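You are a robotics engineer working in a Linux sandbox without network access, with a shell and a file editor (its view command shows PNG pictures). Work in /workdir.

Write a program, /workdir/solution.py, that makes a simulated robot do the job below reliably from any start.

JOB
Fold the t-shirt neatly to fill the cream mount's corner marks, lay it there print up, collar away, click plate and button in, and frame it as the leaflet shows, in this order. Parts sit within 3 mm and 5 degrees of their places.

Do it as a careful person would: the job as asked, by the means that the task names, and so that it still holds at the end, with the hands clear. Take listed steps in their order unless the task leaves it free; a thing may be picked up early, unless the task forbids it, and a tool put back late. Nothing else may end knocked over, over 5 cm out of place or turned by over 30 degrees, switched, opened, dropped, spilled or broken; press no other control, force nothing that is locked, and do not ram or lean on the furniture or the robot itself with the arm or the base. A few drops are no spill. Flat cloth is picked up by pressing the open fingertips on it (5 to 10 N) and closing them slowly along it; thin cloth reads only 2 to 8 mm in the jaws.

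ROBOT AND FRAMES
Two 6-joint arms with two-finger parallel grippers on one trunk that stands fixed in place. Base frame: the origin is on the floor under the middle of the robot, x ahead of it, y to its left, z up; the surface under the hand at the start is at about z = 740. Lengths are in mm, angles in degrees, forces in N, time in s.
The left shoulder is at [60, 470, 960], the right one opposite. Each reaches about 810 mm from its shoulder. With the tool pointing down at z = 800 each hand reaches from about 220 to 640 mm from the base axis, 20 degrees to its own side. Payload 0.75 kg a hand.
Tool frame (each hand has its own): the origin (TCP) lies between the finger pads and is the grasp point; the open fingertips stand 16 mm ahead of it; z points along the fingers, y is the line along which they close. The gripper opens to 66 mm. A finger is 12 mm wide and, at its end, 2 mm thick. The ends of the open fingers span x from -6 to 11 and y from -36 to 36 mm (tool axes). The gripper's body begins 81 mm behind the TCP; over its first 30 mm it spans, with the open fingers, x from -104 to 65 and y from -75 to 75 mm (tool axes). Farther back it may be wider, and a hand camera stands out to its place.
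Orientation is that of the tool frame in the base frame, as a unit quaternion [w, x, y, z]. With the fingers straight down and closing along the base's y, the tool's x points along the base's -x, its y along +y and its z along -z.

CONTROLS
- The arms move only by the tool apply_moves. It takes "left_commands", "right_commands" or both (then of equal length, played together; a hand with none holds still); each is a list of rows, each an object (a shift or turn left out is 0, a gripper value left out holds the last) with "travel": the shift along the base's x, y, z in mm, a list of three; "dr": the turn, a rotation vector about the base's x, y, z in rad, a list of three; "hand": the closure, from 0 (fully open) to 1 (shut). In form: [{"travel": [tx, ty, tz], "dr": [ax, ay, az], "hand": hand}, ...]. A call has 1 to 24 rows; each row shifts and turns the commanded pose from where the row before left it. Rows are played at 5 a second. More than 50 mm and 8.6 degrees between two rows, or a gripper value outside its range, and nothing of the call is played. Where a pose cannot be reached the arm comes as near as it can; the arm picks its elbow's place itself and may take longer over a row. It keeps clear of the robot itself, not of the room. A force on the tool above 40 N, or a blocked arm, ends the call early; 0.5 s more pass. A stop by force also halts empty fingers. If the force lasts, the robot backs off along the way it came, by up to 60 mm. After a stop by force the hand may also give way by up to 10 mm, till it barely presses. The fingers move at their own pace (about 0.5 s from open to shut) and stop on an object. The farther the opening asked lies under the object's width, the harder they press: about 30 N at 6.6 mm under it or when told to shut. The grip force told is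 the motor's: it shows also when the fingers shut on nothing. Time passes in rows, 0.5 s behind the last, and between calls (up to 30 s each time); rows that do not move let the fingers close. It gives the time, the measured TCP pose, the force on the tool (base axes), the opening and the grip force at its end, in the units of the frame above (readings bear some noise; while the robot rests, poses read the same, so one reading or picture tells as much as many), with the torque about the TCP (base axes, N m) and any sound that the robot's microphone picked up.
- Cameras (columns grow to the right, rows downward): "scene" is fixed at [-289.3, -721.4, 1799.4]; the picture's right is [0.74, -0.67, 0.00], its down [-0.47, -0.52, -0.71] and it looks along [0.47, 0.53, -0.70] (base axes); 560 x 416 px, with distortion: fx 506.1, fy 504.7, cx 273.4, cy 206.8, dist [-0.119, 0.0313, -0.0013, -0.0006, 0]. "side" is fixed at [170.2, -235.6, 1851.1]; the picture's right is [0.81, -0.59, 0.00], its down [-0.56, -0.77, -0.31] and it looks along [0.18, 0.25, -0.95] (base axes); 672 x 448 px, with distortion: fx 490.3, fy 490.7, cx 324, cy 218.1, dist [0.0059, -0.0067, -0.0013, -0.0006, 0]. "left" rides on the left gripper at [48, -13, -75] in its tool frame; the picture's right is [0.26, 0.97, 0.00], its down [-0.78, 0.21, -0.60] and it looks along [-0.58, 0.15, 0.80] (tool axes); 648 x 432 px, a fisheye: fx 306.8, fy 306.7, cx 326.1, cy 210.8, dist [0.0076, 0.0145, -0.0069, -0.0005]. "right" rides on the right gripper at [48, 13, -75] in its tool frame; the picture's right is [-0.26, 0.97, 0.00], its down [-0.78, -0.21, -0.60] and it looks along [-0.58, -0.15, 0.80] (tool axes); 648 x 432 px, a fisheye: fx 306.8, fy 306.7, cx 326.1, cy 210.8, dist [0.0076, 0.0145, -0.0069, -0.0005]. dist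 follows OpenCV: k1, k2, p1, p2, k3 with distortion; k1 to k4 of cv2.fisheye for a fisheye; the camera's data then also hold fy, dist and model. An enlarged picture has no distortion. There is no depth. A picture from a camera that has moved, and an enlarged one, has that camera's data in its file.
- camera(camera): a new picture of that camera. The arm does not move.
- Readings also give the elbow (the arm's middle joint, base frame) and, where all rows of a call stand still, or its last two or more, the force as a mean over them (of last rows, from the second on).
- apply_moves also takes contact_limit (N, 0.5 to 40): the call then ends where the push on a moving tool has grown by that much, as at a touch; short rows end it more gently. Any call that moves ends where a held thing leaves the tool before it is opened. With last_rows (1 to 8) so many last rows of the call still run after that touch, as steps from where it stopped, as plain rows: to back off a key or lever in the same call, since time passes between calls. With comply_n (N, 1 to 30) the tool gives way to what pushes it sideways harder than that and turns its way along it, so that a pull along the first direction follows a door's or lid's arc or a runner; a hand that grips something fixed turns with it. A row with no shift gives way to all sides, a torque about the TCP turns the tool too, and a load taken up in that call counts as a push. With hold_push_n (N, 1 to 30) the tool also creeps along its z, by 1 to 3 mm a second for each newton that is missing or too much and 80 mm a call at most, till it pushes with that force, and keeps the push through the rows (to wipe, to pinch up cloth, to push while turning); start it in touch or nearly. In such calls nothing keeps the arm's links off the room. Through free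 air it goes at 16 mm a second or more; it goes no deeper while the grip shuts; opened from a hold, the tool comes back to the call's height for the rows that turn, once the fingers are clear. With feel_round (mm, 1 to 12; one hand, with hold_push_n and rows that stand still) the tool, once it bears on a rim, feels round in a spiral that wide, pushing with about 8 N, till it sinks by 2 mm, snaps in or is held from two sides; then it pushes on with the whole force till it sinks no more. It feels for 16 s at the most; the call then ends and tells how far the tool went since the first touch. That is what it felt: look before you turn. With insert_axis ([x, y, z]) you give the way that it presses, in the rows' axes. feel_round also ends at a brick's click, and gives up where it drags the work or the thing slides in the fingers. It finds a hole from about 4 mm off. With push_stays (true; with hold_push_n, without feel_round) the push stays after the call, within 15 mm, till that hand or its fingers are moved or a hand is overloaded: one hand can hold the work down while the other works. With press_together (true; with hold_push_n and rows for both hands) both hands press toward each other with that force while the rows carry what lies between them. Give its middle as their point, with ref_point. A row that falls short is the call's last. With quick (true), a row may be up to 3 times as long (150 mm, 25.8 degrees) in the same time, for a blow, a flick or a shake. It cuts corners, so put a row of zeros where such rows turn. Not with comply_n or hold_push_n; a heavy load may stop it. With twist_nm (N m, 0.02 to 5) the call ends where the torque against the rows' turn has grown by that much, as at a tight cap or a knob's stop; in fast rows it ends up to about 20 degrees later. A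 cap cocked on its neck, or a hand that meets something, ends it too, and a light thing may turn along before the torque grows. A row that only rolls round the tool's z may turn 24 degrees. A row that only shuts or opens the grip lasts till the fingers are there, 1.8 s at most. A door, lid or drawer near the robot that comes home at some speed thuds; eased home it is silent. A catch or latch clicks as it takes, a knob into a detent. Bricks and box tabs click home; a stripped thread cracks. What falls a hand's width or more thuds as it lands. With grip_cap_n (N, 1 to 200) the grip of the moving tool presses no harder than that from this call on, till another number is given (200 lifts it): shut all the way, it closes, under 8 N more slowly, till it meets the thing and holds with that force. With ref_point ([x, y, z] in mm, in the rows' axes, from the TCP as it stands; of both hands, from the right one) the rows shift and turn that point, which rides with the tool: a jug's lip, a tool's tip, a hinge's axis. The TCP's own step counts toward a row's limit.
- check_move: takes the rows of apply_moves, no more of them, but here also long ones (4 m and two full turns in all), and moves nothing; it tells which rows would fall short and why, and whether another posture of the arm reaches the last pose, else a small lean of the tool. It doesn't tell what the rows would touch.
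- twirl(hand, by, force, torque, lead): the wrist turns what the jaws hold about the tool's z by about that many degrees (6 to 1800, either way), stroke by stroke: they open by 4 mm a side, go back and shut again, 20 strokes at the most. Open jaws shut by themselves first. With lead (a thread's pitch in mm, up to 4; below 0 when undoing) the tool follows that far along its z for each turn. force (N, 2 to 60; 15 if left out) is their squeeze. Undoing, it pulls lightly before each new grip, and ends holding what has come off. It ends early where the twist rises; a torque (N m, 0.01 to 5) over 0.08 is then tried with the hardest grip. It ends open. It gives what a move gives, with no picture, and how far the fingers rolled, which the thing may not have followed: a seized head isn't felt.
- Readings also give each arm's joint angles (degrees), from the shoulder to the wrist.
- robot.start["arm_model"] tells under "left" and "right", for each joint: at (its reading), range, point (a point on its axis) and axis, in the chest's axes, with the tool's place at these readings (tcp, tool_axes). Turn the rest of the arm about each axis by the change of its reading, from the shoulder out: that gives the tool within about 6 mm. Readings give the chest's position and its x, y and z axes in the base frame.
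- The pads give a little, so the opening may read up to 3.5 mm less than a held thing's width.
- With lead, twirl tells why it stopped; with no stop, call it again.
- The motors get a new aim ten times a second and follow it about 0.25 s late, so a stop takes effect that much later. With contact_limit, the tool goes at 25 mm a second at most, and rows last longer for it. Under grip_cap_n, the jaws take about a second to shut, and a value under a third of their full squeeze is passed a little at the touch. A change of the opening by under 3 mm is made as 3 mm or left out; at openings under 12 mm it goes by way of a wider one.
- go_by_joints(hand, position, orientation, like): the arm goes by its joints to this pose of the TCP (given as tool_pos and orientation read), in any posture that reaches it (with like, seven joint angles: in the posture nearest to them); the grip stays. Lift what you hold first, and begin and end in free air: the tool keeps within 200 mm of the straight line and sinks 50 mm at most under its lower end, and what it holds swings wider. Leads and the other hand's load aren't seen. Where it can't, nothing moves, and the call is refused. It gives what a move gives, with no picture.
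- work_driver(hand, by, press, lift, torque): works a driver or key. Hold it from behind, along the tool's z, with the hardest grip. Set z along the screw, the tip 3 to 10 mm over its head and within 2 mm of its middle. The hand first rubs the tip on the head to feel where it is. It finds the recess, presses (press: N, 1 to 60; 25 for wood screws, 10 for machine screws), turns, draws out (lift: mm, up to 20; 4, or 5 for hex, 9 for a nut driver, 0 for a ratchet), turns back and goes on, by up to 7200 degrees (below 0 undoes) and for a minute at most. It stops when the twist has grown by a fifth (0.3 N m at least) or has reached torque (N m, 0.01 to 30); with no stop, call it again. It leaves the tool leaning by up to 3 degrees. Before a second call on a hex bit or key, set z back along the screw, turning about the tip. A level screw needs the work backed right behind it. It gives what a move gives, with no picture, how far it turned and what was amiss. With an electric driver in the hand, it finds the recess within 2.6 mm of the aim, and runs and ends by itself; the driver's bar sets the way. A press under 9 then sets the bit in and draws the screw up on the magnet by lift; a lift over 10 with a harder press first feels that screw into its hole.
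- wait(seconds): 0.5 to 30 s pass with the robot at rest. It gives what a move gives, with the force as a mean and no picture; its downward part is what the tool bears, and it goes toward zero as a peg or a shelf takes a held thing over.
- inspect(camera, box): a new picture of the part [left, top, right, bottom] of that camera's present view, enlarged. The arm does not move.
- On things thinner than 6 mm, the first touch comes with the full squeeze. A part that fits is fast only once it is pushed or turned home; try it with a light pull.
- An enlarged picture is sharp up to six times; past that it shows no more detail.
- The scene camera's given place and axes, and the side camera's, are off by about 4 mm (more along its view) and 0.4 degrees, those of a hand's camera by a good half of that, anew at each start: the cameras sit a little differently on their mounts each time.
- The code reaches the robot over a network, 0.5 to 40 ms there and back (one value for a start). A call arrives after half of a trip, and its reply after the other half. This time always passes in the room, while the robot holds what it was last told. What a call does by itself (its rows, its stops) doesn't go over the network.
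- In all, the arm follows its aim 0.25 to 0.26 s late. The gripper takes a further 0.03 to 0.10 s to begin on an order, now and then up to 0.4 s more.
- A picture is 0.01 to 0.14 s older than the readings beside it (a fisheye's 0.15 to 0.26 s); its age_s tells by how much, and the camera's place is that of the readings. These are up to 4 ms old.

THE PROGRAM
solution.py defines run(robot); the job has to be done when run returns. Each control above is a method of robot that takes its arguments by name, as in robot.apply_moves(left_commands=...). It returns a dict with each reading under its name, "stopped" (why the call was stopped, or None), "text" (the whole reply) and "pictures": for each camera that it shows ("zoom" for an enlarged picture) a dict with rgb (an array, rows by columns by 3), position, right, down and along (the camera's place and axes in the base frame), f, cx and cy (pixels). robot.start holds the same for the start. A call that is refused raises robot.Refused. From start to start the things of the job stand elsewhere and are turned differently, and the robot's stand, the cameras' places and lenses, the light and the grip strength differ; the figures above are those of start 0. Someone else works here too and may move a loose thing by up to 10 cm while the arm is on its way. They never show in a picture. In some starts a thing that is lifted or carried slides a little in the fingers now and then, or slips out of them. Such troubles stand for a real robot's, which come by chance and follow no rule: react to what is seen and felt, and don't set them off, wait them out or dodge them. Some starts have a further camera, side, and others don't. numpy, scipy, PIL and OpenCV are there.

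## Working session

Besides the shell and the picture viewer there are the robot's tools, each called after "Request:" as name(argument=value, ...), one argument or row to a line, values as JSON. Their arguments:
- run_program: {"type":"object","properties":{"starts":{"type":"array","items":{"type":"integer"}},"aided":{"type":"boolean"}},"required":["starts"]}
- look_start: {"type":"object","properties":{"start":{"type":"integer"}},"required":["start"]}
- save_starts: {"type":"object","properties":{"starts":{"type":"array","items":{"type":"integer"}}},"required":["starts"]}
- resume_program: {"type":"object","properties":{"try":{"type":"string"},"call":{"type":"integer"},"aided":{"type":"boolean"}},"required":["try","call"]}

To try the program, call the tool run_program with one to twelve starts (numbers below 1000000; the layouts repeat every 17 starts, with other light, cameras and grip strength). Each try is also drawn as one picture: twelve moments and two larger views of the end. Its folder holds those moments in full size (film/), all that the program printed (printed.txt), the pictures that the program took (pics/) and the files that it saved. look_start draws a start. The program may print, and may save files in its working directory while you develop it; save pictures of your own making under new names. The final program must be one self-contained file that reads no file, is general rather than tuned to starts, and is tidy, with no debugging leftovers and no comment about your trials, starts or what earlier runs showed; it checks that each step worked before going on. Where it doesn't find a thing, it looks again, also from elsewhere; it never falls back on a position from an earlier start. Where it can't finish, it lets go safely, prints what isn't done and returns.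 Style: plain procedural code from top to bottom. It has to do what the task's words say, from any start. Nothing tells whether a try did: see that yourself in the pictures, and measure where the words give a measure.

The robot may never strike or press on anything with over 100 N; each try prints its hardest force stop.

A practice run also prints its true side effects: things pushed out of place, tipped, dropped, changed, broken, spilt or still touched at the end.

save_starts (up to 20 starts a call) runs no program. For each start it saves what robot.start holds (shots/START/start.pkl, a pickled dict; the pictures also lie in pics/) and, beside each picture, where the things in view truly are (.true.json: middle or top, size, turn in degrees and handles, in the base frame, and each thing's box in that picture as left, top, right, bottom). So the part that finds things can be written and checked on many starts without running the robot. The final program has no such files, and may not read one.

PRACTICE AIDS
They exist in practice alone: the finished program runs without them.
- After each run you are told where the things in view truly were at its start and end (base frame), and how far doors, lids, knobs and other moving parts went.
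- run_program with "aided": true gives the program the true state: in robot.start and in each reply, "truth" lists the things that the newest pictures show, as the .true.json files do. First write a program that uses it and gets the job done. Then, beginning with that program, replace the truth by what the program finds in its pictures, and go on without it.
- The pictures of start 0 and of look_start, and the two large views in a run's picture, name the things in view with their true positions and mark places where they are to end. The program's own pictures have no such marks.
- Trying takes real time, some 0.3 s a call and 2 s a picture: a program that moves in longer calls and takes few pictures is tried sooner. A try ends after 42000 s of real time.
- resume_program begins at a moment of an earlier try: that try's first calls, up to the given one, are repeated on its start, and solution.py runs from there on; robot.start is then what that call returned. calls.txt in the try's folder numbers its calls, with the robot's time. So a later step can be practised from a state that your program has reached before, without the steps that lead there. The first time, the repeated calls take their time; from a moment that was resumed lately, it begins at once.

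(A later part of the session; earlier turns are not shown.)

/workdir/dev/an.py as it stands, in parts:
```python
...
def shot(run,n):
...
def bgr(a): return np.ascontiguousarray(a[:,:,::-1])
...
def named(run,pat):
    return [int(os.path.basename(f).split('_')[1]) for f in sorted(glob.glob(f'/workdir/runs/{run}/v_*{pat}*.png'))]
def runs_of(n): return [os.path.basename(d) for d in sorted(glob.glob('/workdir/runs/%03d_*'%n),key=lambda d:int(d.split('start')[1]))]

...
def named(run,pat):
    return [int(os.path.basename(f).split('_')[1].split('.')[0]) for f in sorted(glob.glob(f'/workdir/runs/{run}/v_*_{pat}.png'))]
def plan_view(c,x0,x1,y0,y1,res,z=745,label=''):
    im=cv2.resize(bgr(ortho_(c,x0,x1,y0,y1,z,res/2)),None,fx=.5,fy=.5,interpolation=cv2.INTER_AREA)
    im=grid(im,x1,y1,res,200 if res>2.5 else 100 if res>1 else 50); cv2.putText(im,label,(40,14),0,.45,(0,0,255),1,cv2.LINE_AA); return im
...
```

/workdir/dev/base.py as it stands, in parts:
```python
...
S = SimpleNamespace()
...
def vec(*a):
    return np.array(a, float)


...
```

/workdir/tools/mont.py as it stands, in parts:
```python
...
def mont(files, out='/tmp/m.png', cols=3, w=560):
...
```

```bash
cd /workdir; cat > tools/cloth <<'E'
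#!/usr/bin/env python3
# tools/cloth RUN [starts]: per start the strip, the packet after the half fold, first and last look on the mount
exec(open('/workdir/dev/an.py').read())
ims=[]; only=sys.argv[2].split(',') if len(sys.argv)>2 else None
for run in runs_of(int(sys.argv[1])):
    s=run.split('start')[1]
    if only and s not in only: continue
    fo=named(run,'follow'); fp=named(run,'findpacket')
    row=[]
    if len(fo)>1:
        c=shot(run,fo[1]); row.append(plan_view(c,S.edge-30,S.edge+370,S.lane-120,S.lane+120,1.6,750,s))
    else: row.append(np.zeros((250,150,3),np.uint8))
    for k,n in enumerate(fp[:2]+fp[-1:] if len(fp)>1 else fp):
        c=shot(run,n); o=vec(S.edge+85,S.lane) if k==0 else S.mount
        row.append(plan_view(c,o[0]-125,o[0]+125,o[1]-(105 if k else 120),o[1]+(105 if k else 120),1,757,str(n)))
    im=np.hstack([r[:250] for r in row]); ims.append(np.pad(im,((0,0),(0,max(0,810-im.shape[1])),(0,0)))[:,:810])
mont(ims,cols=2,w=810)
E
chmod +x tools/cloth; tools/cloth 49; W=150 tools/g 49 '^(\{|edges|half|packet|MEND|SLIP)' | sed -E 's/ +/ /g' | grep -v '^Done'
```

```text
== 049_start323
{arc: 0.7, pointed: 1, loop: 8, from_end: 30, lean: 22, land: 30, taut: 3, yaw: 90}
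edges [242.9 -5.1 745. ] 2.7 [[73, 75, 76, 85, 76], [124, 128, 129, 156, 123]]
edges [239.2 -24.5 745. ] 5.9 [[79, 81, 81, 88, 79], [79, 83, 81, 82, 83]]
half -2 346 1
packet [-11.5 -13.5 0. ] yaw 0.0 size 177 195 fill 0.8
packet [-11.5 0.3 0. ] yaw 3.8 size 172 181 fill 0.8
packet [-4.8 2. 0. ] yaw 2.0 size 171 188 fill 0.8
packet [-4.8 2. 0. ] yaw 2.0 size 170 188 fill 0.8
== 049_start324
{arc: 0.7, pointed: 1, loop: 12, from_end: 30, lean: 22, land: 30, taut: 3, yaw: 140}
edges [272.6 1.4 745. ] 0.3 [[69, 74, 75, 75, 74], [123, 126, 126, 157, 120]]
edges [270.1 -16.9 745. ] 3.1 [[78, 78, 77, 76, 73], [83, 84, 76, 74, 75]]
half -3 347 -1
packet [ -3.8 -13.7 0. ] yaw 4.0 size 183 187 fill 0.8
packet [-1.5 14.1 -0. ] yaw 9.7 size 181 187 fill 0.8
packet [-2.6 3.6 -0. ] yaw 3.9 size 180 190 fill 0.8
packet [-3.2 1.9 -0. ] yaw 1.4 size 179 193 fill 0.8
packet [-6. 0.6 -0. ] yaw -1.3 size 180 196 fill 0.8
== 049_start325
{arc: 0.9, pointed: 1, loop: 8, from_end: 30, lean: 22, land: 24, taut: 3, yaw: 115}
edges [268.6 13.3 745. ] -3.5 [[95, 77, 75, 76, 74], [131, 129, 125, 162, 135]]
edges [264.1 9.9 745. ] -2.9 [[87, 71, 73, 75, 72], [82, 75, 72, 73, 77]]
half -3 346 6
packet [-7.5 7. 0. ] yaw 0.0 size 171 170 fill 0.8
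packet [ 6.8 14.7 0. ] yaw 6.5 size 175 167 fill 0.8
packet [-3.5 -2. 0. ] yaw 0.0 size 175 166 fill 0.9
packet [-3.5 -2. 0. ] yaw 0.0 size 175 166 fill 0.9
== 049_start326
{arc: 0.9, pointed: 1, loop: 12, from_end: 36, lean: 22, land: 24, taut: 3, yaw: 90}
edges [233.5 47.6 745. ] -1.0 [[125, 129, 130, 154, 129], [129, 132, 132, 173, 117]]
edges [232.3 47.2 745. ] 0.3 [[120, 123, 124, 151, 126], [81, 80, 72, 77, 75]]
MEND left 222 168.7
edges [233.9 49.3 745. ] 0.6 [[110, 99, 80, 80, 79], [79, 79, 74, 80, 79]]
MEND left 30 120.6
edges [232.7 58.3 745. ] -1.4 [[76, 85, 79, 80, 79], [79, 80, 77, 79, 77]]
half -5 343 -2
packet [-21.9 -1.3 0. ] yaw -5.7 size 179 177 fill 0.8
packet [-8.3 -4.7 0. ] yaw -4.9 size 175 178 fill 0.8
packet [-4. -2.5 0. ] yaw -0.8 size 175 176 fill 0.8
packet [-4. -2.5 0. ] yaw -0.8 size 175 176 fill 0.8
== 049_start327
{arc: 0.7, pointed: 0.5, loop: 8, from_end: 36, lean: 22, land: 30, taut: 3, yaw: 140}
edges [271.5 -11.3 745. ] -2.5 [[77, 74, 73, 82, 71], [124, 124, 125, 159, 135]]
edges [269.5 -24.5 745. ] 0.5 [[74, 73, 70, 77, 64], [74, 73, 72, 72, 73]]
half -2 345 6
packet [-2.5 -1.5 0. ] yaw 0.0 size 173 157 fill 0.9
packet [-3.1 6.1 -0. ] yaw -2.1 size 174 157 fill 0.8
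packet [-1.5 4.1 0. ] yaw -1.3 size 173 162 fill 0.8
packet [-1.5 4.1 -0. ] yaw -1.4 size 173 162 fill 0.8
== 049_start328
{arc: 0.7, pointed: 0.5, loop: 12, from_end: 36, lean: 22, land: 30, taut: 3, yaw: 115}
edges [239.8 2.5 745. ] -1.2 [[73, 76, 76, 76, 75], [126, 125, 127, 161, 130]]
edges [241. -2.1 745. ] -1.1 [[75, 77, 77, 76, 75], [124, 124, 128, 155, 126]]
MEND right 222 169.8
edges [240.5 -6.1 745. ] -0.5 [[77, 79, 78, 77, 76], [80, 79, 77, 78, 78]]
half -2 345 1
packet [-8.5 -4.8 0. ] yaw 3.5 size 175 173 fill 0.9
packet [-7.5 3.7 0. ] yaw 7.1 size 169 172 fill 0.9
packet [-7.6 3.9 0. ] yaw 6.6 size 168 174 fill 0.9
packet [-6.9 2.3 0. ] yaw 7.0 size 168 176 fill 0.9
packet [-6.8 1.8 -0. ] yaw 7.1 size 168 177 fill 0.9
packet [-6.8 0.3 -0. ] yaw 7.1 size 168 179 fill 0.9
Not done: lay it on the mount, click the plate in, click the button in, set the frame (the shirt does not lie in the corner marks).
== 049_start331
{arc: 0.9, pointed: 0.5, loop: 8, from_end: 30, lean: 22, land: 24, taut: 3, yaw: 90}
edges [243. -61.1 745. ] -2.2 [[76, 79, 75, 77, 72], [127, 130, 128, 159, 130]]
edges [244.9 -65.3 745. ] -1.5 [[76, 80, 76, 77, 71], [130, 130, 128, 150, 124]]
MEND right 222 162.1
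edges [246. -66.8 745. ] -1.4 [[74, 80, 77, 78, 72], [88, 110, 75, 78, 81]]
MEND right 38 127.5
edges [245.9 -76.4 745. ] 0.7 [[76, 82, 80, 78, 71], [87, 86, 75, 79, 82]]
half -3 341 0
packet [-11.5 -14. 0. ] yaw 0.0 size 167 186 fill 0.8
packet [0.8 9.4 0. ] yaw 7.3 size 169 187 fill 0.8
packet [-1.5 6. 0. ] yaw 0.0 size 173 186 fill 0.8
packet [-2.1 3.4 -0. ] yaw 1.5 size 171 188 fill 0.8
packet [-2.6 3.4 -0. ] yaw 1.5 size 170 188 fill 0.8
== 049_start332
{arc: 0.9, pointed: 0.5, loop: 12, from_end: 30, lean: 22, land: 24, taut: 3, yaw: 140}
edges [261.1 11.6 745. ] -2.9 [[72, 75, 75, 74, 68], [120, 126, 123, 147, 102]]
edges [257.7 -1.9 745. ] -1.8 [[77, 79, 81, 82, 76], [93, 92, 88, 92, 79]]
half 0 343 -6
packet [ -3.8 -10.9 0. ] yaw -2.9 size 171 194 fill 0.8
packet [5.4 8.5 0. ] yaw 4.9 size 174 185 fill 0.8
packet [-0.1 -2.4 0. ] yaw 0.8 size 174 195 fill 0.8
packet [-0.1 -2.4 0. ] yaw 0.8 size 174 195 fill 0.8
== 049_start335
{arc: 0.7, pointed: 1, loop: 8, from_end: 30, lean: 22, land: 30, taut: 3, yaw: 115}
edges [245.6 67.3 745. ] -1.6 [[88, 80, 79, 82, 74], [129, 133, 135, 160, 128]]
edges [245.3 61.5 745. ] 0.1 [[71, 72, 73, 77, 69], [73, 72, 72, 70, 71]]
half -1 342 -1
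packet [-6.4 -2.3 0. ] yaw -1.3 size 172 161 fill 0.9
packet [-3.1 22.9 0. ] yaw 10.6 size 174 152 fill 0.9
packet [-2.7 0.1 -0. ] yaw 2.8 size 175 152 fill 0.9
packet [-1.6 1.2 0. ] yaw 0.7 size 174 152 fill 0.9
packet [-1.6 1.2 0. ] yaw 0.7 size 174 152 fill 0.9
== 049_start336
{arc: 0.7, pointed: 1, loop: 12, from_end: 36, lean: 22, land: 30, taut: 3, yaw: 90}
edges [245.8 9. 745. ] -0.6 [[83, 81, 79, 77, 77], [132, 132, 132, 169, 128]]
edges [243.6 6. 745. ] -0.4 [[79, 80, 78, 78, 77], [84, 79, 77, 77, 81]]
half -2 345 1
packet [-9. 4. 0.] yaw 0.0 size 168 182 fill 0.9
packet [-4.8 2.8 -0. ] yaw -1.9 size 168 178 fill 0.9
packet [-4.3 1.9 0. ] yaw -1.4 size 168 178 fill 0.9
packet [-4.3 2.1 0. ] yaw -1.6 size 168 178 fill 0.9
== 049_start337
{arc: 0.9, pointed: 1, loop: 8, from_end: 36, lean: 22, land: 24, taut: 3, yaw: 140}
edges [319.4 5.3 745. ] 0.9 [[72, 75, 75, 79, 71], [128, 125, 128, 159, 119]]
edges [313.5 -16.6 745. ] 4.8 [[74, 76, 74, 75, 66], [81, 70, 70, 74, 76]]
half 0 344 2
packet [-2.5 -9.7 -0. ] yaw 2.4 size 168 173 fill 0.9
packet [ 1. 3.7 -0. ] yaw 9.9 size 174 185 fill 0.8
packet [-2.8 2.6 0. ] yaw 7.9 size 176 184 fill 0.8
packet [-3.4 2.1 -0. ] yaw 7.3 size 176 184 fill 0.8
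packet [-3.7 1.6 0. ] yaw 6.2 size 176 185 fill 0.8
packet [-3.5 1.8 0. ] yaw 5.5 size 175 186 fill 0.8
Not done: lay it on the mount, click the plate in, click the button in, set the frame (the shirt does not lie in the corner marks).
== 049_start338
{arc: 0.9, pointed: 1, loop: 12, from_end: 36, lean: 22, land: 24, taut: 3, yaw: 115}
edges [236.7 8. 745. ] -0.9 [[130, 129, 131, 154, 123], [127, 129, 130, 162, 128]]
edges [237.8 7.8 745. ] -1.8 [[126, 127, 129, 156, 120], [130, 132, 133, 157, 131]]
MEND left 222 166.1
edges [238.3 16. 745. ] -4.1 [[115, 80, 76, 77, 74], [138, 136, 134, 156, 140]]
MEND right 222 165.0
edges [239.6 18.1 745. ] -4.6 [[111, 78, 76, 77, 75], [94, 103, 75, 79, 79]]
MEND left 22 111.0
edges [239.6 21. 745. ] -5.3 [[83, 79, 75, 77, 75], [95, 102, 77, 78, 78]]
MEND right 46 131.4
edges [238.9 21. 745. ] -5.3 [[79, 79, 76, 77, 75], [76, 79, 78, 78, 77]]
half -3 346 3
packet [-10.3 2.7 -0. ] yaw -7.0 size 171 172 fill 0.9
packet [-3.5 6. 0. ] yaw 1.4 size 168 165 fill 0.9
packet [-2.2 3.2 0. ] yaw 1.1 size 168 167 fill 0.9
packet [-2.2 3.2 0. ] yaw 1.1 size 168 167 fill 0.9
```

View /tmp/m.png

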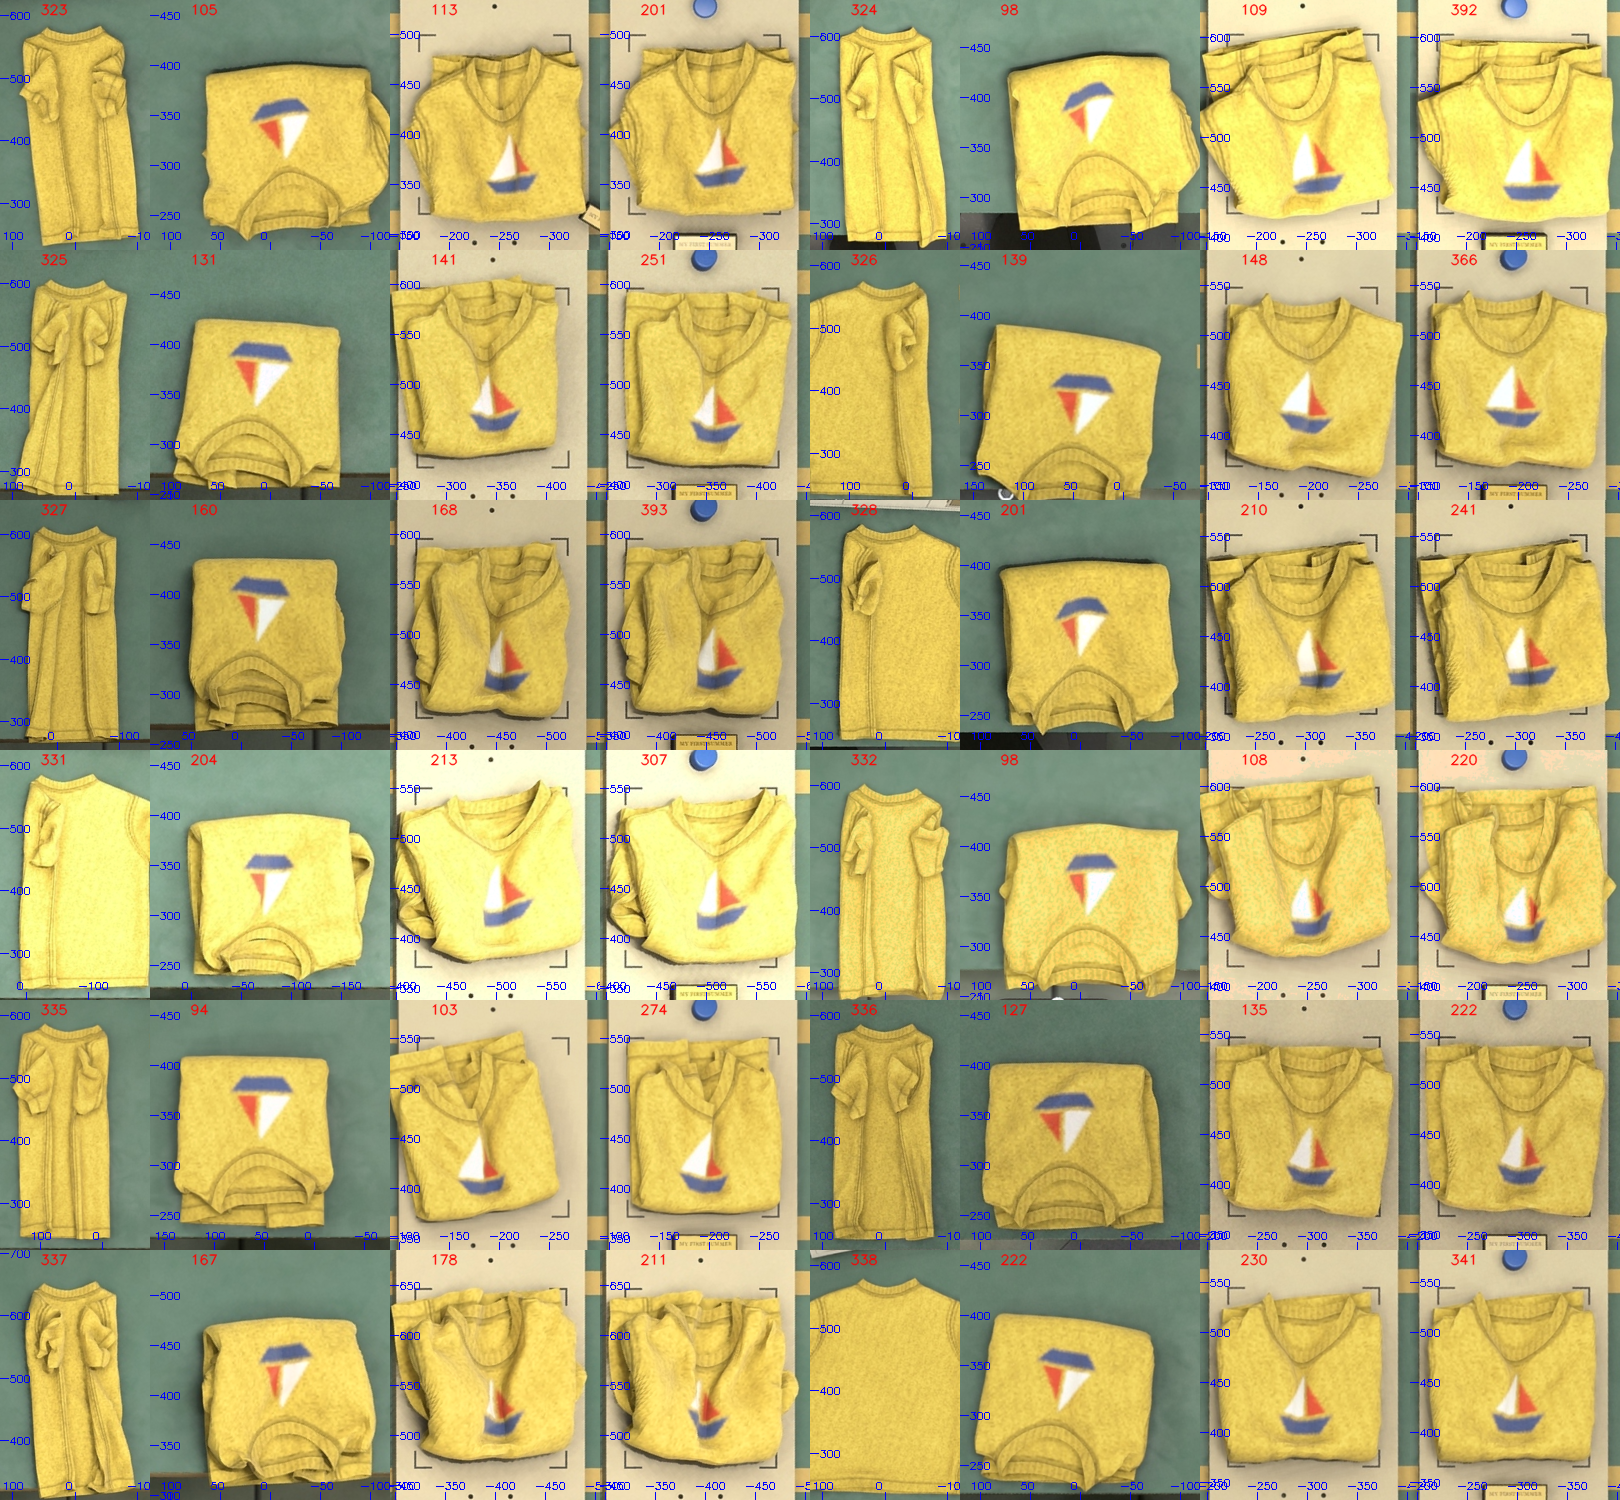

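```bash
cd /workdir; for d in runs/049_*; do grep -oE "real [0-9.]+/[0-9]+" $d/log.txt | tail -1; done | tr '\n' ' '; echo; for s in 326 328 331 338; do echo == $s; awk '/^flat/{f=1} /^half/{f=0} f' runs/049_start$s/log.txt | grep -E "^(pinch|flat|MEND)|STOP" | sed -E "s/array//g; s/'//g; s/ +/ /g; s/[()]//g" | cut -c1-150 | head -9; done; tools/v 49 findlaid 4 380 326,328,331,338
```

```text
real 0.6/2807 real 0.7/4225 real 0.7/2722 real 0.6/3428 real 0.6/3423 real 1.2/3343 real 0.6/3451 real 0.7/2913 real 0.7/3039 real 0.6/2617 real 1.9/3102 real 0.5/3792 
== 326
flat [232.5 43. 745. ] -0.5 88965 [ 2.4 7.4 17.7] [[124, 128, 129, 160, 130], [128, 130, 130, 171, 112]]
pinch [left, [478.6, 182.4, 741. ], [ 1.3, -1.6, 0.7], 16, 2.4, right, [259.9, 160.5, 744.3], [ 0.5, -0.1, 6.1], 4, 0.0]
pinch [right, [259.8, 156.5, 744.3], [1.5, 1.8, 4.4], 2, 0.0]
pinch [right, [259.8, 152.5, 744.3], [0.6, 2. , 4.1], 1, 0.0]
pinch [right, [ 475.8, -107. , 741. ], [-2.7, 6.9, 8.7], 13, 5.0, left, [257. , -64.9, 741. ], [ 1.2, 2.3, -0.1], 11, 4.3]
MEND left 222 168.73869395676658
pinch [left, [456.2, 207.5, 741. ], [5.2, 0.1, 0.2], 9, 2.2]
MEND left 30 120.68295863852323
pinch [left, [265.7, 161.4, 741. ], [-0.4, 0.1, 0. ], 12, 2.7]
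== 328
flat [244.4 2.4 745. ] -1.8 88520 [ 1.6 5.3 15.1] [[123, 129, 131, 156, 123], [128, 126, 128, 160, 129]]
pinch [left, [493.4, 128.3, 741. ], [ 0.9, -8.4, 5. ], 13, 5.7, right, [268.4, 113.3, 743.1], [1.9, 0.6, 1.3], 8, 2.9]
pinch [right, [ 481.7, -145.4, 741. ], [0.8, 1. , 2.7], 21, 1.9, left, [ 258.1, -109.9, 743.4], [ 2.9, -3.9, 15.9], 3, 0.0]
pinch [left, [ 258.2, -105.9, 743.4], [ 3.6, -5.5, 15.5], 3, 0.0]
pinch [left, [ 258.3, -101.9, 743.4], [ 3.1, -8.2, 16.3], 3, 0.0]
MEND right 222 169.8166907812396
pinch [right, [ 462.8, -166.3, 741. ], [-0.2, 3.8, 1.4], 12, 4.0]
== 331
flat [243. -71.8 745. ] -0.2 89089 [ 2. 5.9 12.9] [[128, 128, 133, 162, 122], [126, 130, 131, 161, 119]]
pinch [left, [488.8, 65.9, 741.3], [-0.3, -4.1, 1.2], 8, 3.9, right, [268. , 42.8, 741. ], [4. , 0.9, 2.7], 18, 2.7]
#151 apply_moves {left_commands: 5, right_commands: 5} real 37.2/1654 t=228.9 | l [258, -188, 763] e[0.8, -7.2, 17.7] F[5, -12, 0] g11.9 | r [484, -20
pinch [right, [ 484.1, -205.5, 743.9], [0., 0., 0.], 2, 10.9, left, [ 257.6, -187.5, 762.8], [0., 0., 0.], 0, 11.9]
pinch [left, [ 256.9, -176.3, 745.1], [ 0.9, -6.4, 16.9], 9, 0.0]
pinch [left, [ 257.1, -172.3, 745.1], [ 4.2, -9.5, 18.4], 7, 0.0]
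MEND right 222 162.11644752075472
pinch [right, [ 465.7, -223.5, 741. ], [-0.2, 4.7, 2.3], 8, 2.2]
MEND right 38 127.56921656190735
== 338
flat [236.5 7. 745. ] -1.0 88892 [ 1.3 4.8 11.6] [[130, 128, 131, 157, 123], [127, 128, 129, 161, 129]]
pinch [left, [483.7, 139.2, 741. ], [ 0.7, -1. , 2.5], 31, 2.0, right, [264.1, 125.9, 744. ], [ 0.3, 3.3, 10.8], 3, 0.0]
pinch [right, [264. , 121.9, 744. ], [1.6, 2.6, 8.3], 3, 0.0]
pinch [right, [264. , 117.9, 744. ], [ 0.8, 5.4, 11. ], 3, 0.0]
pinch [right, [ 479.4, -135.3, 741. ], [0.4, 1.3, 1.6], 18, 4.6, left, [ 257.1, -108.6, 743.4], [ 0.5, 1.4, 17.4], 0, 0.0]
pinch [left, [ 257.2, -104.6, 743.4], [-0. , -1.3, 17.6], 1, 0.0]
pinch [left, [ 257.2, -100.6, 743.4], [ 7.1, -8.1, 16.8], 2, 0.0]
MEND left 222 166.1476557203735
pinch [left, [467.4, 157.1, 741. ], [-1.4, -1.9, 2.8], 12, 4.3]
```

View /tmp/m.png

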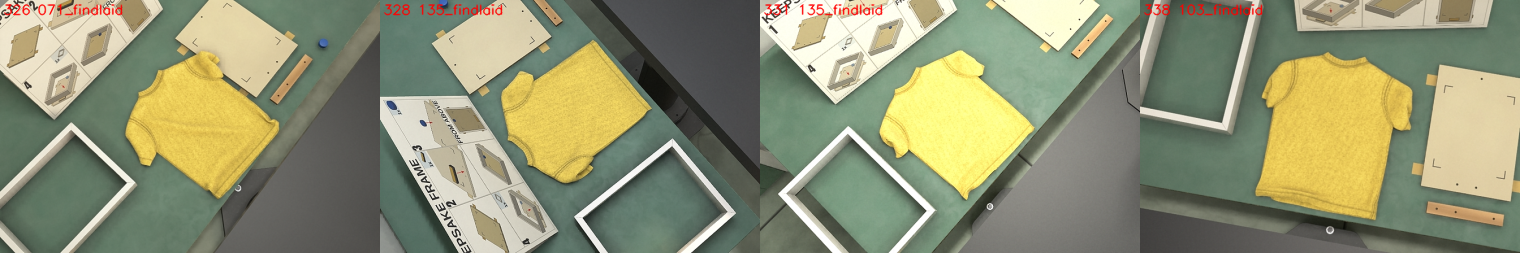

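```bash
cd /workdir; for s in 326 328 331 338; do echo == $s; awk '/^flat/{f=1} /^half/{f=0} f' runs/049_start$s/log.txt | grep -E "^#.*\[[\"']|CLOSE|UNREACH" | sed -E "s/apply_moves//; s/_commands//g; s/array//g; s/'//g; s/ +/ /g; s/real [^ ]*//; s/e\[[^]]*\]//g" | cut -c1-330 | head -4; done; for d in runs/049_*; do echo "$(basename $d) $(awk '/^flat/{f=1} /^half/{f=0} f' $d/log.txt | grep -E '^pinch.*left.*right|^pinch.*right.*left' | sed -E "s/array//g; s/'//g; s/ +/ /g; s/[()]//g" | cut -d, -f8-17 | tr '\n' '|')"; done | cut -c1-170
```

```text
== 326
#75 {left: 10, right: 10}  t=109.7 | l [480, 184, 743]  F[1, -2, 6] g23.6 | r [258, 160, 754]  F[-4, -15, 5] g23.6 ["right hand out of reach, approached as far as the arm can: row 2 (row 2: the arm would meet the robots body; short by 3.0 mm and 0.0 degrees)"]
#76 {left: 8, right: 8}  t=110.4 | l [481, 182, 745]  F[-9, 7, 2] g23.6 | r [258, 161, 753]  F[-6, -20, 5] g23.6 ["right hand out of reach, approached as far as the arm can: row 1 (row 1: the arm would meet the robots body; short by 5.0 mm and 1.0 degrees)"]
#77 {left: 7, right: 7}  t=111.2 | l [482, 182, 742]  F[6, -3, 8] g23.6 | r [258, 161, 753]  F[-6, -20, 6] g23.6 ["right hand out of reach, approached as far as the arm can: row 1 (row 1: the arm would meet the robots body; short by 14.0 mm and 1.0 degrees)"]
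#78 {left: 6, right: 6}  t=112.4 | l [481, 182, 742]  F[5, -2, 7] g18.1 | r [259, 162, 754]  F[-2, -7, 5] g17.7 ["right hand out of reach, approached as far as the arm can: row 1 (row 1: the arm would meet the robots body; short by 10.0 mm and 0.0 degrees)"]
== 328
#144 {left: 19, right: 19}  t=219.4 | l [256, -108, 762]  F[0, 0, 3] g25.2 | r [481, -144, 753]  F[1, 1, 3] g25.0 ["left hand out of reach, approached as far as the arm can: row 19 (row 19: the arm would meet the robots body; short by 8.0 mm and 0.0 degrees)"]
#146 {left: 1, right: 1}  t=222.2 | l [260, -112, 760]  F[-1, 5, 3] g25.2 | r [481, -147, 752]  F[6, 6, -5] g21.8 ["left hand out of reach, approached as far as the arm can: row 1 (row 1: the arm would meet the robots body; short by 12.0 mm and 2.0 degrees)"]
#147 {left: 10, right: 10}  t=223.5 | l [260, -113, 760]  F[2, -1, 2] g25.2 | r [484, -144, 749]  F[-7, -5, 2] g21.8 ["left hand out of reach, approached as far as the arm can: row 1 (row 1: the arm would meet the robots body; short by 11.0 mm and 1.0 degrees)"]
#148 {left: 9, right: 9}  t=224.7 | l [260, -113, 760]  F[0, -2, 3] g25.2 | r [484, -144, 747]  F[5, 4, 1] g21.8 ["left hand out of reach, approached as far as the arm can: row 1 (row 1: the arm would meet the robots body; short by 7.0 mm and 0.0 degrees)"]
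== 331
CLOSE 17 row 3
CLOSE 17 row 0
#148 {left: 10, right: 10}  t=225.5 | l [257, -185, 762]  F[-6, 19, 18] g24.9 | r [484, -206, 744]  F[-1, 0, 10] g22.4 ["left hand out of reach, approached as far as the arm can: row 3 (row 3: the arm would meet the robots body; short by 9.0 mm and 1.0 degrees)"]
#149 {left: 7, right: 7}  t=226.3 | l [257, -185, 762]  F[-6, 18, 17] g24.9 | r [484, -206, 743]  F[-7, -3, 10] g22.5 ["left hand out of reach, approached as far as the arm can: row 1 (row 1: the arm would meet the robots body; short by 22.0 mm and 2.0 degrees)"]
== 338
#107 {left: 10, right: 10}  t=159.9 | l [484, 140, 744]  F[-6, 6, 9] g24.1 | r [265, 128, 756]  F[-2, -12, 4] g24.1 ["right hand out of reach, approached as far as the arm can: row 2 (row 2: the arm would meet the robots body; short by 4.0 mm and 0.0 degrees)"]
#108 {left: 8, right: 8}  t=160.7 | l [487, 139, 744]  F[-11, 10, 7] g24.1 | r [265, 128, 756]  F[-2, -12, 3] g24.1 ["right hand out of reach, approached as far as the arm can: row 1 (row 1: the arm would meet the robots body; short by 6.0 mm and 0.0 degrees)"]
#109 {left: 7, right: 7}  t=161.4 | l [487, 139, 744]  F[9, -7, 11] g24.1 | r [265, 128, 756]  F[-3, -12, 4] g24.1 ["right hand out of reach, approached as far as the arm can: row 1 (row 1: the arm would meet the robots body; short by 12.0 mm and 1.0 degrees)"]
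#110 {left: 6, right: 6}  t=162.6 | l [485, 138, 744]  F[7, -5, 10] g18.3 | r [264, 128, 755]  F[-4, -19, 4] g18.0 ["right hand out of reach, approached as far as the arm can: row 1 (row 1: the arm would meet the robots body; short by 13.0 mm and 1.0 degrees)"]
049_start323  8, 2.1, right, [271.7, 115.5, 743.4], [ 1.6, -0.4, 1.1], 11| 13, 2.5, left, [ 264.5, -114.4, 743.1], [3.7, 0.5, 2. ], 12|
049_start324  9, 6.7, right, [299.8, 114.6, 744. ], [1.3, 4.3, 3.5], 12| 7, 5.9, left, [ 290.2, -104.3, 744. ], [-0.6, -1.3, 1.3], 8|
049_start325  12, 4.8, right, [297.3, 118.5, 743.4], [2.4, 0.2, 3.2], 6| 15, 3.7, left, [ 285.6, -104.3, 743.4], [ 2.2, -0.1, -0.4], 10|
049_start326  16, 2.4, right, [259.9, 160.5, 744.3], [ 0.5, -0.1, 6.1], 4| 13, 5.0, left, [257. , -64.9, 741. ], [ 1.2, 2.3, -0.1], 11|
049_start327  13, 4.8, right, [294.4, 86.4, 743.4], [2.6, 2.2, 2.7], 10| 10, 3.6, left, [ 288.9, -130. , 744. ], [ 2.7, -2.1, 1.9], 8|
049_start328  13, 5.7, right, [268.4, 113.3, 743.1], [1.9, 0.6, 1.3], 8| 21, 1.9, left, [ 258.1, -109.9, 743.4], [ 2.9, -3.9, 15.9], 3|
049_start331  8, 3.9, right, [268. , 42.8, 741. ], [4. , 0.9, 2.7], 18| 2, 10.9, left, [ 257.6, -187.5, 762.8], [0., 0., 0.], 0|
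049_start332  12, 5.9, right, [290. , 124.9, 743.7], [0.7, 0.2, 0.4], 10| 12, 5.5, left, [280.7, -90.4, 743.1], [-1.5, 2.6, -2.8], 8|
049_start335  11, 5.5, right, [267.3, 171.3, 744.8], [-1.2, 0.8, 0.5], -2| 13, 3.9, left, [260.9, -50. , 741. ], [ 1.2, -2.7, 0. ], 9|
049_start336  12, 4.5, right, [271.5, 112.4, 743.1], [-0.1, 1.2, 2. ], 14| 8, 5.4, left, [ 266.5, -106.7, 743.4], [1.8, 0. , 1.5], 11|
049_start337  12, 4.3, right, [349.9, 119.2, 744. ], [0.7, 2.7, 1.8], 6| 9, 5.5, left, [ 342. , -111.8, 744. ], [-1.8, 0.4, 0.4], 7|
049_start338  31, 2.0, right, [264.1, 125.9, 744. ], [ 0.3, 3.3, 10.8], 3| 18, 4.6, left, [ 257.1, -108.6, 743.4], [ 0.5, 1.4, 17.4], 0|
```

```bash
cd /workdir; tools/o 49 follow z-40,380,-185,185 6 1.5 326,328,331,338
```

```text
(no output)
```

View /tmp/m.png

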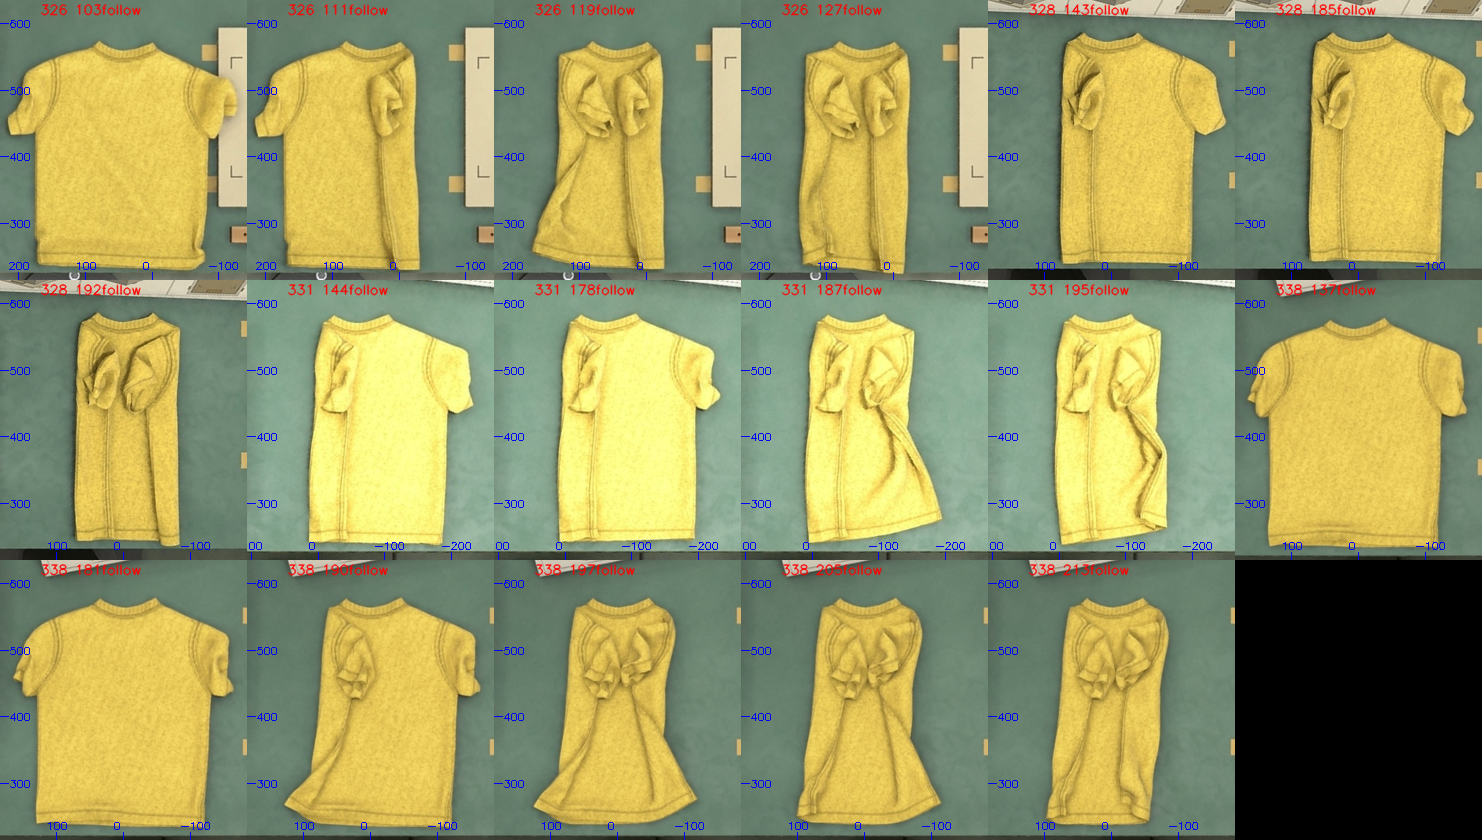

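```bash
cd /workdir; for d in runs/049_*; do echo "$(basename $d | cut -c10-) $(grep -B2 -E '^nudged' $d/log.txt | grep -E '^#.*F\[' | awk 'NR%2==0' | grep -oE 'e\[[^]]*\] F\[[^]]*\]' | tr '\n' ' ' | tr -d ,)"; done | cut -c1-200; grep -h '^laid' runs/049_*/log.txt | awk '{print $NF}' | tr '\n' ' '; echo; tools/parts 49 | cut -c1-260; W=120 tools/g 49 '^(sits|down .*\] \[.*\]$)' | grep -vE '^(Done|Not)' | grep -E "^==|sits \[ ?-?[0-9]\.|^down" | tr '\n' ' ' | sed 's/== /\n/g' | cut -c1-220
```

```text
323 e[-2.9 -0.6 -2.6] F[-10 -5 5] 
324 e[-3.5 2.8 -3.3] F[12 7 -1] e[-3.0 1.6 -3.7] F[-7 -2 6] 
325 e[-1.6 2.7 0.4] F[10 4 2] 
326 e[-3.3 0.1 -2.9] F[-11 -8 6] 
327 e[-0.8 4.7 -0.3] F[-10 2 8] 
328 e[-2.1 1.3 -1.5] F[-9 -3 6] e[-3.1 1.6 -1.6] F[-10 -3 5] e[-2.0 -0.6 -1.9] F[-11 -3 6] e[-2.8 1.3 -1.3] F[-9 -3 5] e[-1.7 -0.9 -3.2] F[-6 -2 9] 
331 e[0.6 7.4 -2.0] F[-3 2 5] e[0.5 1.6 -1.5] F[-5 3 4] 
332 e[-3.7 -2.0 -3.2] F[12 7 -4] 
335 e[-2.3 5.1 -0.3] F[9 8 1] e[-1.8 1.8 -1.4] F[-12 -7 9] 
336 e[-1.5 2.0 -1.7] F[-9 -1 6] 
337 e[-1.5 3.5 -1.8] F[12 3 -2] e[0.3 1.5 -1.6] F[-12 -2 5] e[-1.0 -1.1 -2.3] F[-12 -1 5] e[-0.7 0.1 -2.8] F[-12 -1 6] e[-1.1 2.1 -1.8] F[-5 -1 6] 
338 e[-3.5 6.6 -1.4] F[-9 -1 7] 
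789.0) 787.0) 787.0) 789.0) 789.0) 789.0) 790.0) 786.0) 786.0) 786.0) 784.0) 784.0) 784.0) 791.0) 789.0) 789.0) 790.0) 789.0) 789.0) 788.0) 788.0) 797.0) 798.0) 797.0) 797.0) 797.0) 797.0) 797.0) 795.0) 797.0) 797.0) 797.0) 787.0) 785.0) 785.0) 794.0) 791.0) 791.0) 791.0) 791.0) 788.0) 788.0) 788.0) 
323 | take b0/0 psi12(12/11) put | take p4/3 pecks1:0.0,5.5 press17! | take b0/0 psi12(12/11) pecks1:0.0,4.7 press17!
324 | take p0/0 put | take p38/38 pecks19:0.8,0.6 pecks19:0.9,-0.1 put | take p38/38 pecks1:0.0,5.6 press17! | take b0/0 psi13(13/11) pecks5:0.2,5.6 press17!
325 | take p1/0 put | take b0/0 psi6(6/5) put | take p2/0 pecks3:0.3,5.5 press17! | take b0/1 psi14(13/11) pecks4:1.3,4.6 press17!
326 | take p2/3 put | take p1/0 pecks19:0.2,-0.6 pecks1:0.0,4.7 press17! | take b0/0 psi16(16/11) pecks13:0.7,4.9 press17!
327 STOP#26left | take p2/0 put | take b0/0 psi14(13/11) put | take p2/0 pecks1:0.0,4.7 press17! | take b0/0 psi12(12/10) pecks19:1.9,-3.6 pecks15:2.2,4.0 press17!
328 | take b32/33 psi22(22/24) put | take p38/38 put
331 | take b0/0 psi12(12/11) put | take p38/38 put STOP#151left | take p38/38 pecks1:0.0,5.4 press17! | take b0/0 psi12(12/11) pecks1:0.0,4.4 press17!
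332 | take p2/0 put | take p2/0 pecks3:0.1,5.2 press17! | take b0/0 psi15(15/11) pecks6:0.4,5.7 press17!
335 | take p1/0 put | take p2/0 pecks6:0.7,4.4 press17! | take b0/0 MISSED 0.0 | take b32/30 STOP#201left MISSED 0.0 | take b32/32 psi-18(18/19) put | take b32/33 psi18(18/18) pecks1:0.0,3.6 press17!
336 | take p2/0 put | take b0/0 psi15(15/11) put | take p1/0 pecks1:0.0,4.4 press17! | take b0/1 psi13(13/10) pecks1:0.0,5.9 press17!
337 | take p1/0 put | take b0/0 psi15(15/11) put
338 | take p1/0 put | take b0/0 psi12(12/11) put | take p1/0 pecks1:0.0,4.8 press17! | take b0/0 psi12(12/10) put | take b0/0 psi12(12/11) pecks1:0.0,5.6 press17!

049_start323 sits [ 6.7 610.3 39. ] 0.0 81.9 down [ 0.1 1.8 40.9] [ 0.2 -0.6 0.1] sits [ 0.7 2.2 41.3] 0.2 0.2 
049_start324 down [ 3.4 -0.5 46. ] [ 0.3 -0.7 -0.5] down [ 3.1 -0.2 44.7] [-0.2 -0.1 -0.1] sits [ 1.5 -0.3 41.9] 1.5 -0.1 
049_start325 down [ 1. 0.3 39.9] [ 0. -0.4 -0. ] sits [ 1.8 0.7 40.3] 0.1 0.0 
049_start326 sits [ -8.6 235. 39. ] 0.0 -0.3 down [-0.3 -0.8 40.4] [ 0. -0. 0.1] sits [ 0.6 0.1 40. ] 0.2 0.1 
049_start327 down [ 0.5 -0. 41.2] [ 0.2 -0.6 0.3] sits [ 1.1 0.7 39.8] 0.2 0.3 
049_start328 
049_start331 down [-1.1 -0.1 38.8] [-0. -0.2 0.1] sits [-0.9 0.5 40. ] 0.2 0.2 
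049_start332 down [-0.1 0.6 41.4] [ 0.2 -0.5 0. ] sits [ 1.3 1.3 39.4] 0.1 0.0 
049_start335 down [ 0. 0.5 41.8] [ 0.3 -0.3 0.1] sits [ 0.7 1. 39.6] 0.0 -0.0 
049_start336 down [-0.2 0.9 41.9] [ 0.2 -0.1 0.2] sits [ 1.2 0.9 38.8] 0.4 0.2 
049_start337 
049_start338 sits [ -9.9 305.1 39. ] 0.0 0.9 down [ 0.7 0.6 39.8] [ 0.1 -0.5 -0.1] sits [ 1.2 0.9 39. ] 0.2 0.0 
```

```bash
cd /workdir; python3 - <<'E'
exec(open('/workdir/dev/an.py').read())
ims=[]
for run in runs_of(49):
    n=named(run,'oblique'); c=shot(run,n[0]); im=cv2.resize(bgr(c['rgb']),(400,300),interpolation=cv2.INTER_AREA); cv2.putText(im,run[-3:],(3,14),0,.5,(0,0,255)); ims.append(im)
mont(ims,cols=4,w=400)
E
```

```text
(no output)
```

View /tmp/m.png

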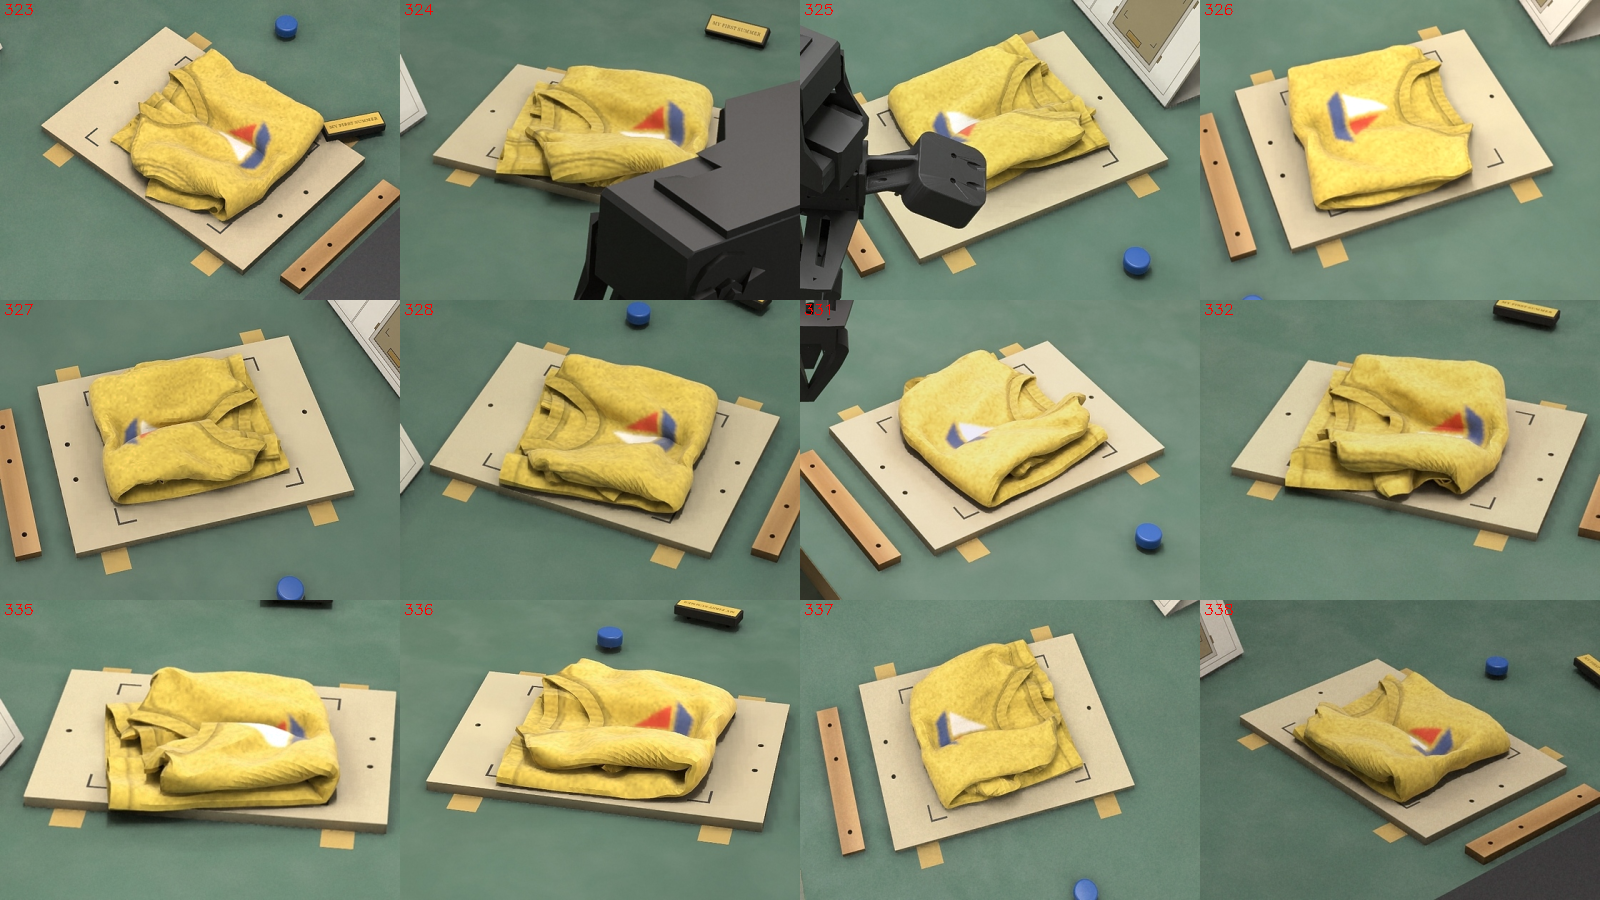

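```bash
cd /workdir; python3 - <<'E'
exec(open('/workdir/dev/an.py').read())
for run in runs_of(49):
    out=[]
    for pat,ground in (('findlaid',740),('follow',740),('findpacket',740)):
        ns=named(run,pat); ns=ns[-1:] if pat=='follow' else ns[:2]+ns[-1:] if pat=='findpacket' else ns
        for k,n in enumerate(ns):
            d=pickle.load(open(f'runs/{run}/shots/{n}.pkl','rb')); t=[t for t in d['truth'] if 'shirt' in t['name']][0]
            g=749 if pat=='findpacket' and k else 740
            out.append('%s %d/%d'%(pat[-4:],t['top_z']-g,t['centre'][2]-g))
    print(run[-3:],' '.join(out), 'size',t.get('size'))
print(t)
E
grep -h -A1 "STOP" runs/049_start327/log.txt runs/049_start331/log.txt runs/049_start335/log.txt | grep STOP | sed -E "s/apply_moves//; s/_commands//g; s/array//g; s/'//g; s/ +/ /g; s/real [^ ]*//" | cut -c1-330
```

```text
323 laid 40/6 llow 45/9 cket 41/13 cket 40/13 cket 38/12 size None
324 laid 38/5 llow 34/8 cket 42/14 cket 40/14 cket 41/12 size None
325 laid 32/5 llow 34/8 cket 39/15 cket 37/14 cket 37/13 size None
326 laid 38/5 llow 35/7 cket 35/13 cket 35/12 cket 35/12 size None
327 laid 32/5 llow 37/8 cket 42/16 cket 42/15 cket 40/14 size None
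328 laid 28/5 llow 35/7 cket 38/14 cket 41/14 cket 39/13 size None
331 laid 32/5 llow 40/9 cket 53/14 cket 48/13 cket 48/13 size None
332 laid 45/6 llow 39/8 cket 50/14 cket 48/15 cket 48/13 size None
335 laid 45/5 llow 48/9 cket 42/15 cket 46/14 cket 48/13 size None
336 laid 30/5 llow 40/8 cket 39/14 cket 38/13 cket 36/12 size None
337 laid 32/6 llow 45/9 cket 46/16 cket 45/16 cket 42/14 size None
338 laid 32/5 llow 39/8 cket 39/14 cket 39/14 cket 39/13 size None
{'name': 'yellow baby t-shirt', 'centre': [448.0, -292.0, 762.0], 'corners': [[375.0, -222.0, 761.0], [380.0, -371.0, 757.0], [545.0, -361.0, 754.0], [527.0, -217.0, 754.0]], 'top_z': 788.0, 'own_corners': [[513.0, -257.0, 757.0], [533.0, -339.0, 759.0], [430.0, -337.0, 766.0], [448.0, -273.0, 759.0]], 'lies_open': 0.28, 'neck': [529.0, -300.0, 756.0]}
#26 {left: 8}  t=38.2 | l [484, 357, 788] e[6.5, -10.3, 0.8] F[5, -1, 0] g0.0 [stopped in row 7 (left hand): the held thing left the tool; the commanded pose is now the measured one] STOP stopped in row 7 (left hand): the held thing left the tool; the commanded pose is now the measured one
#151 {left: 5, right: 5}  t=228.9 | l [258, -188, 763] e[0.8, -7.2, 17.7] F[5, -12, 0] g11.9 | r [484, -206, 744] e[1.7, 1.2, 2.9] F[1, 1, 2] g10.9 ["left hand out of reach, approached as far as the arm can: row 1 (row 1: the arm would meet the robots body; short by 19.0 mm and 1.0 degrees)", stopped in row 2 (right hand): the h
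#201 {right: 5}  t=303.3 | r [406, -402, 742] e[-0.5, 0.2, -0.6] F[0, 0, -1] g0.0 [stopped in row 4 (right hand): the held thing left the tool; the commanded pose is now the measured one] STOP stopped in row 4 (right hand): the held thing left the tool; the commanded pose is now the measured one
```

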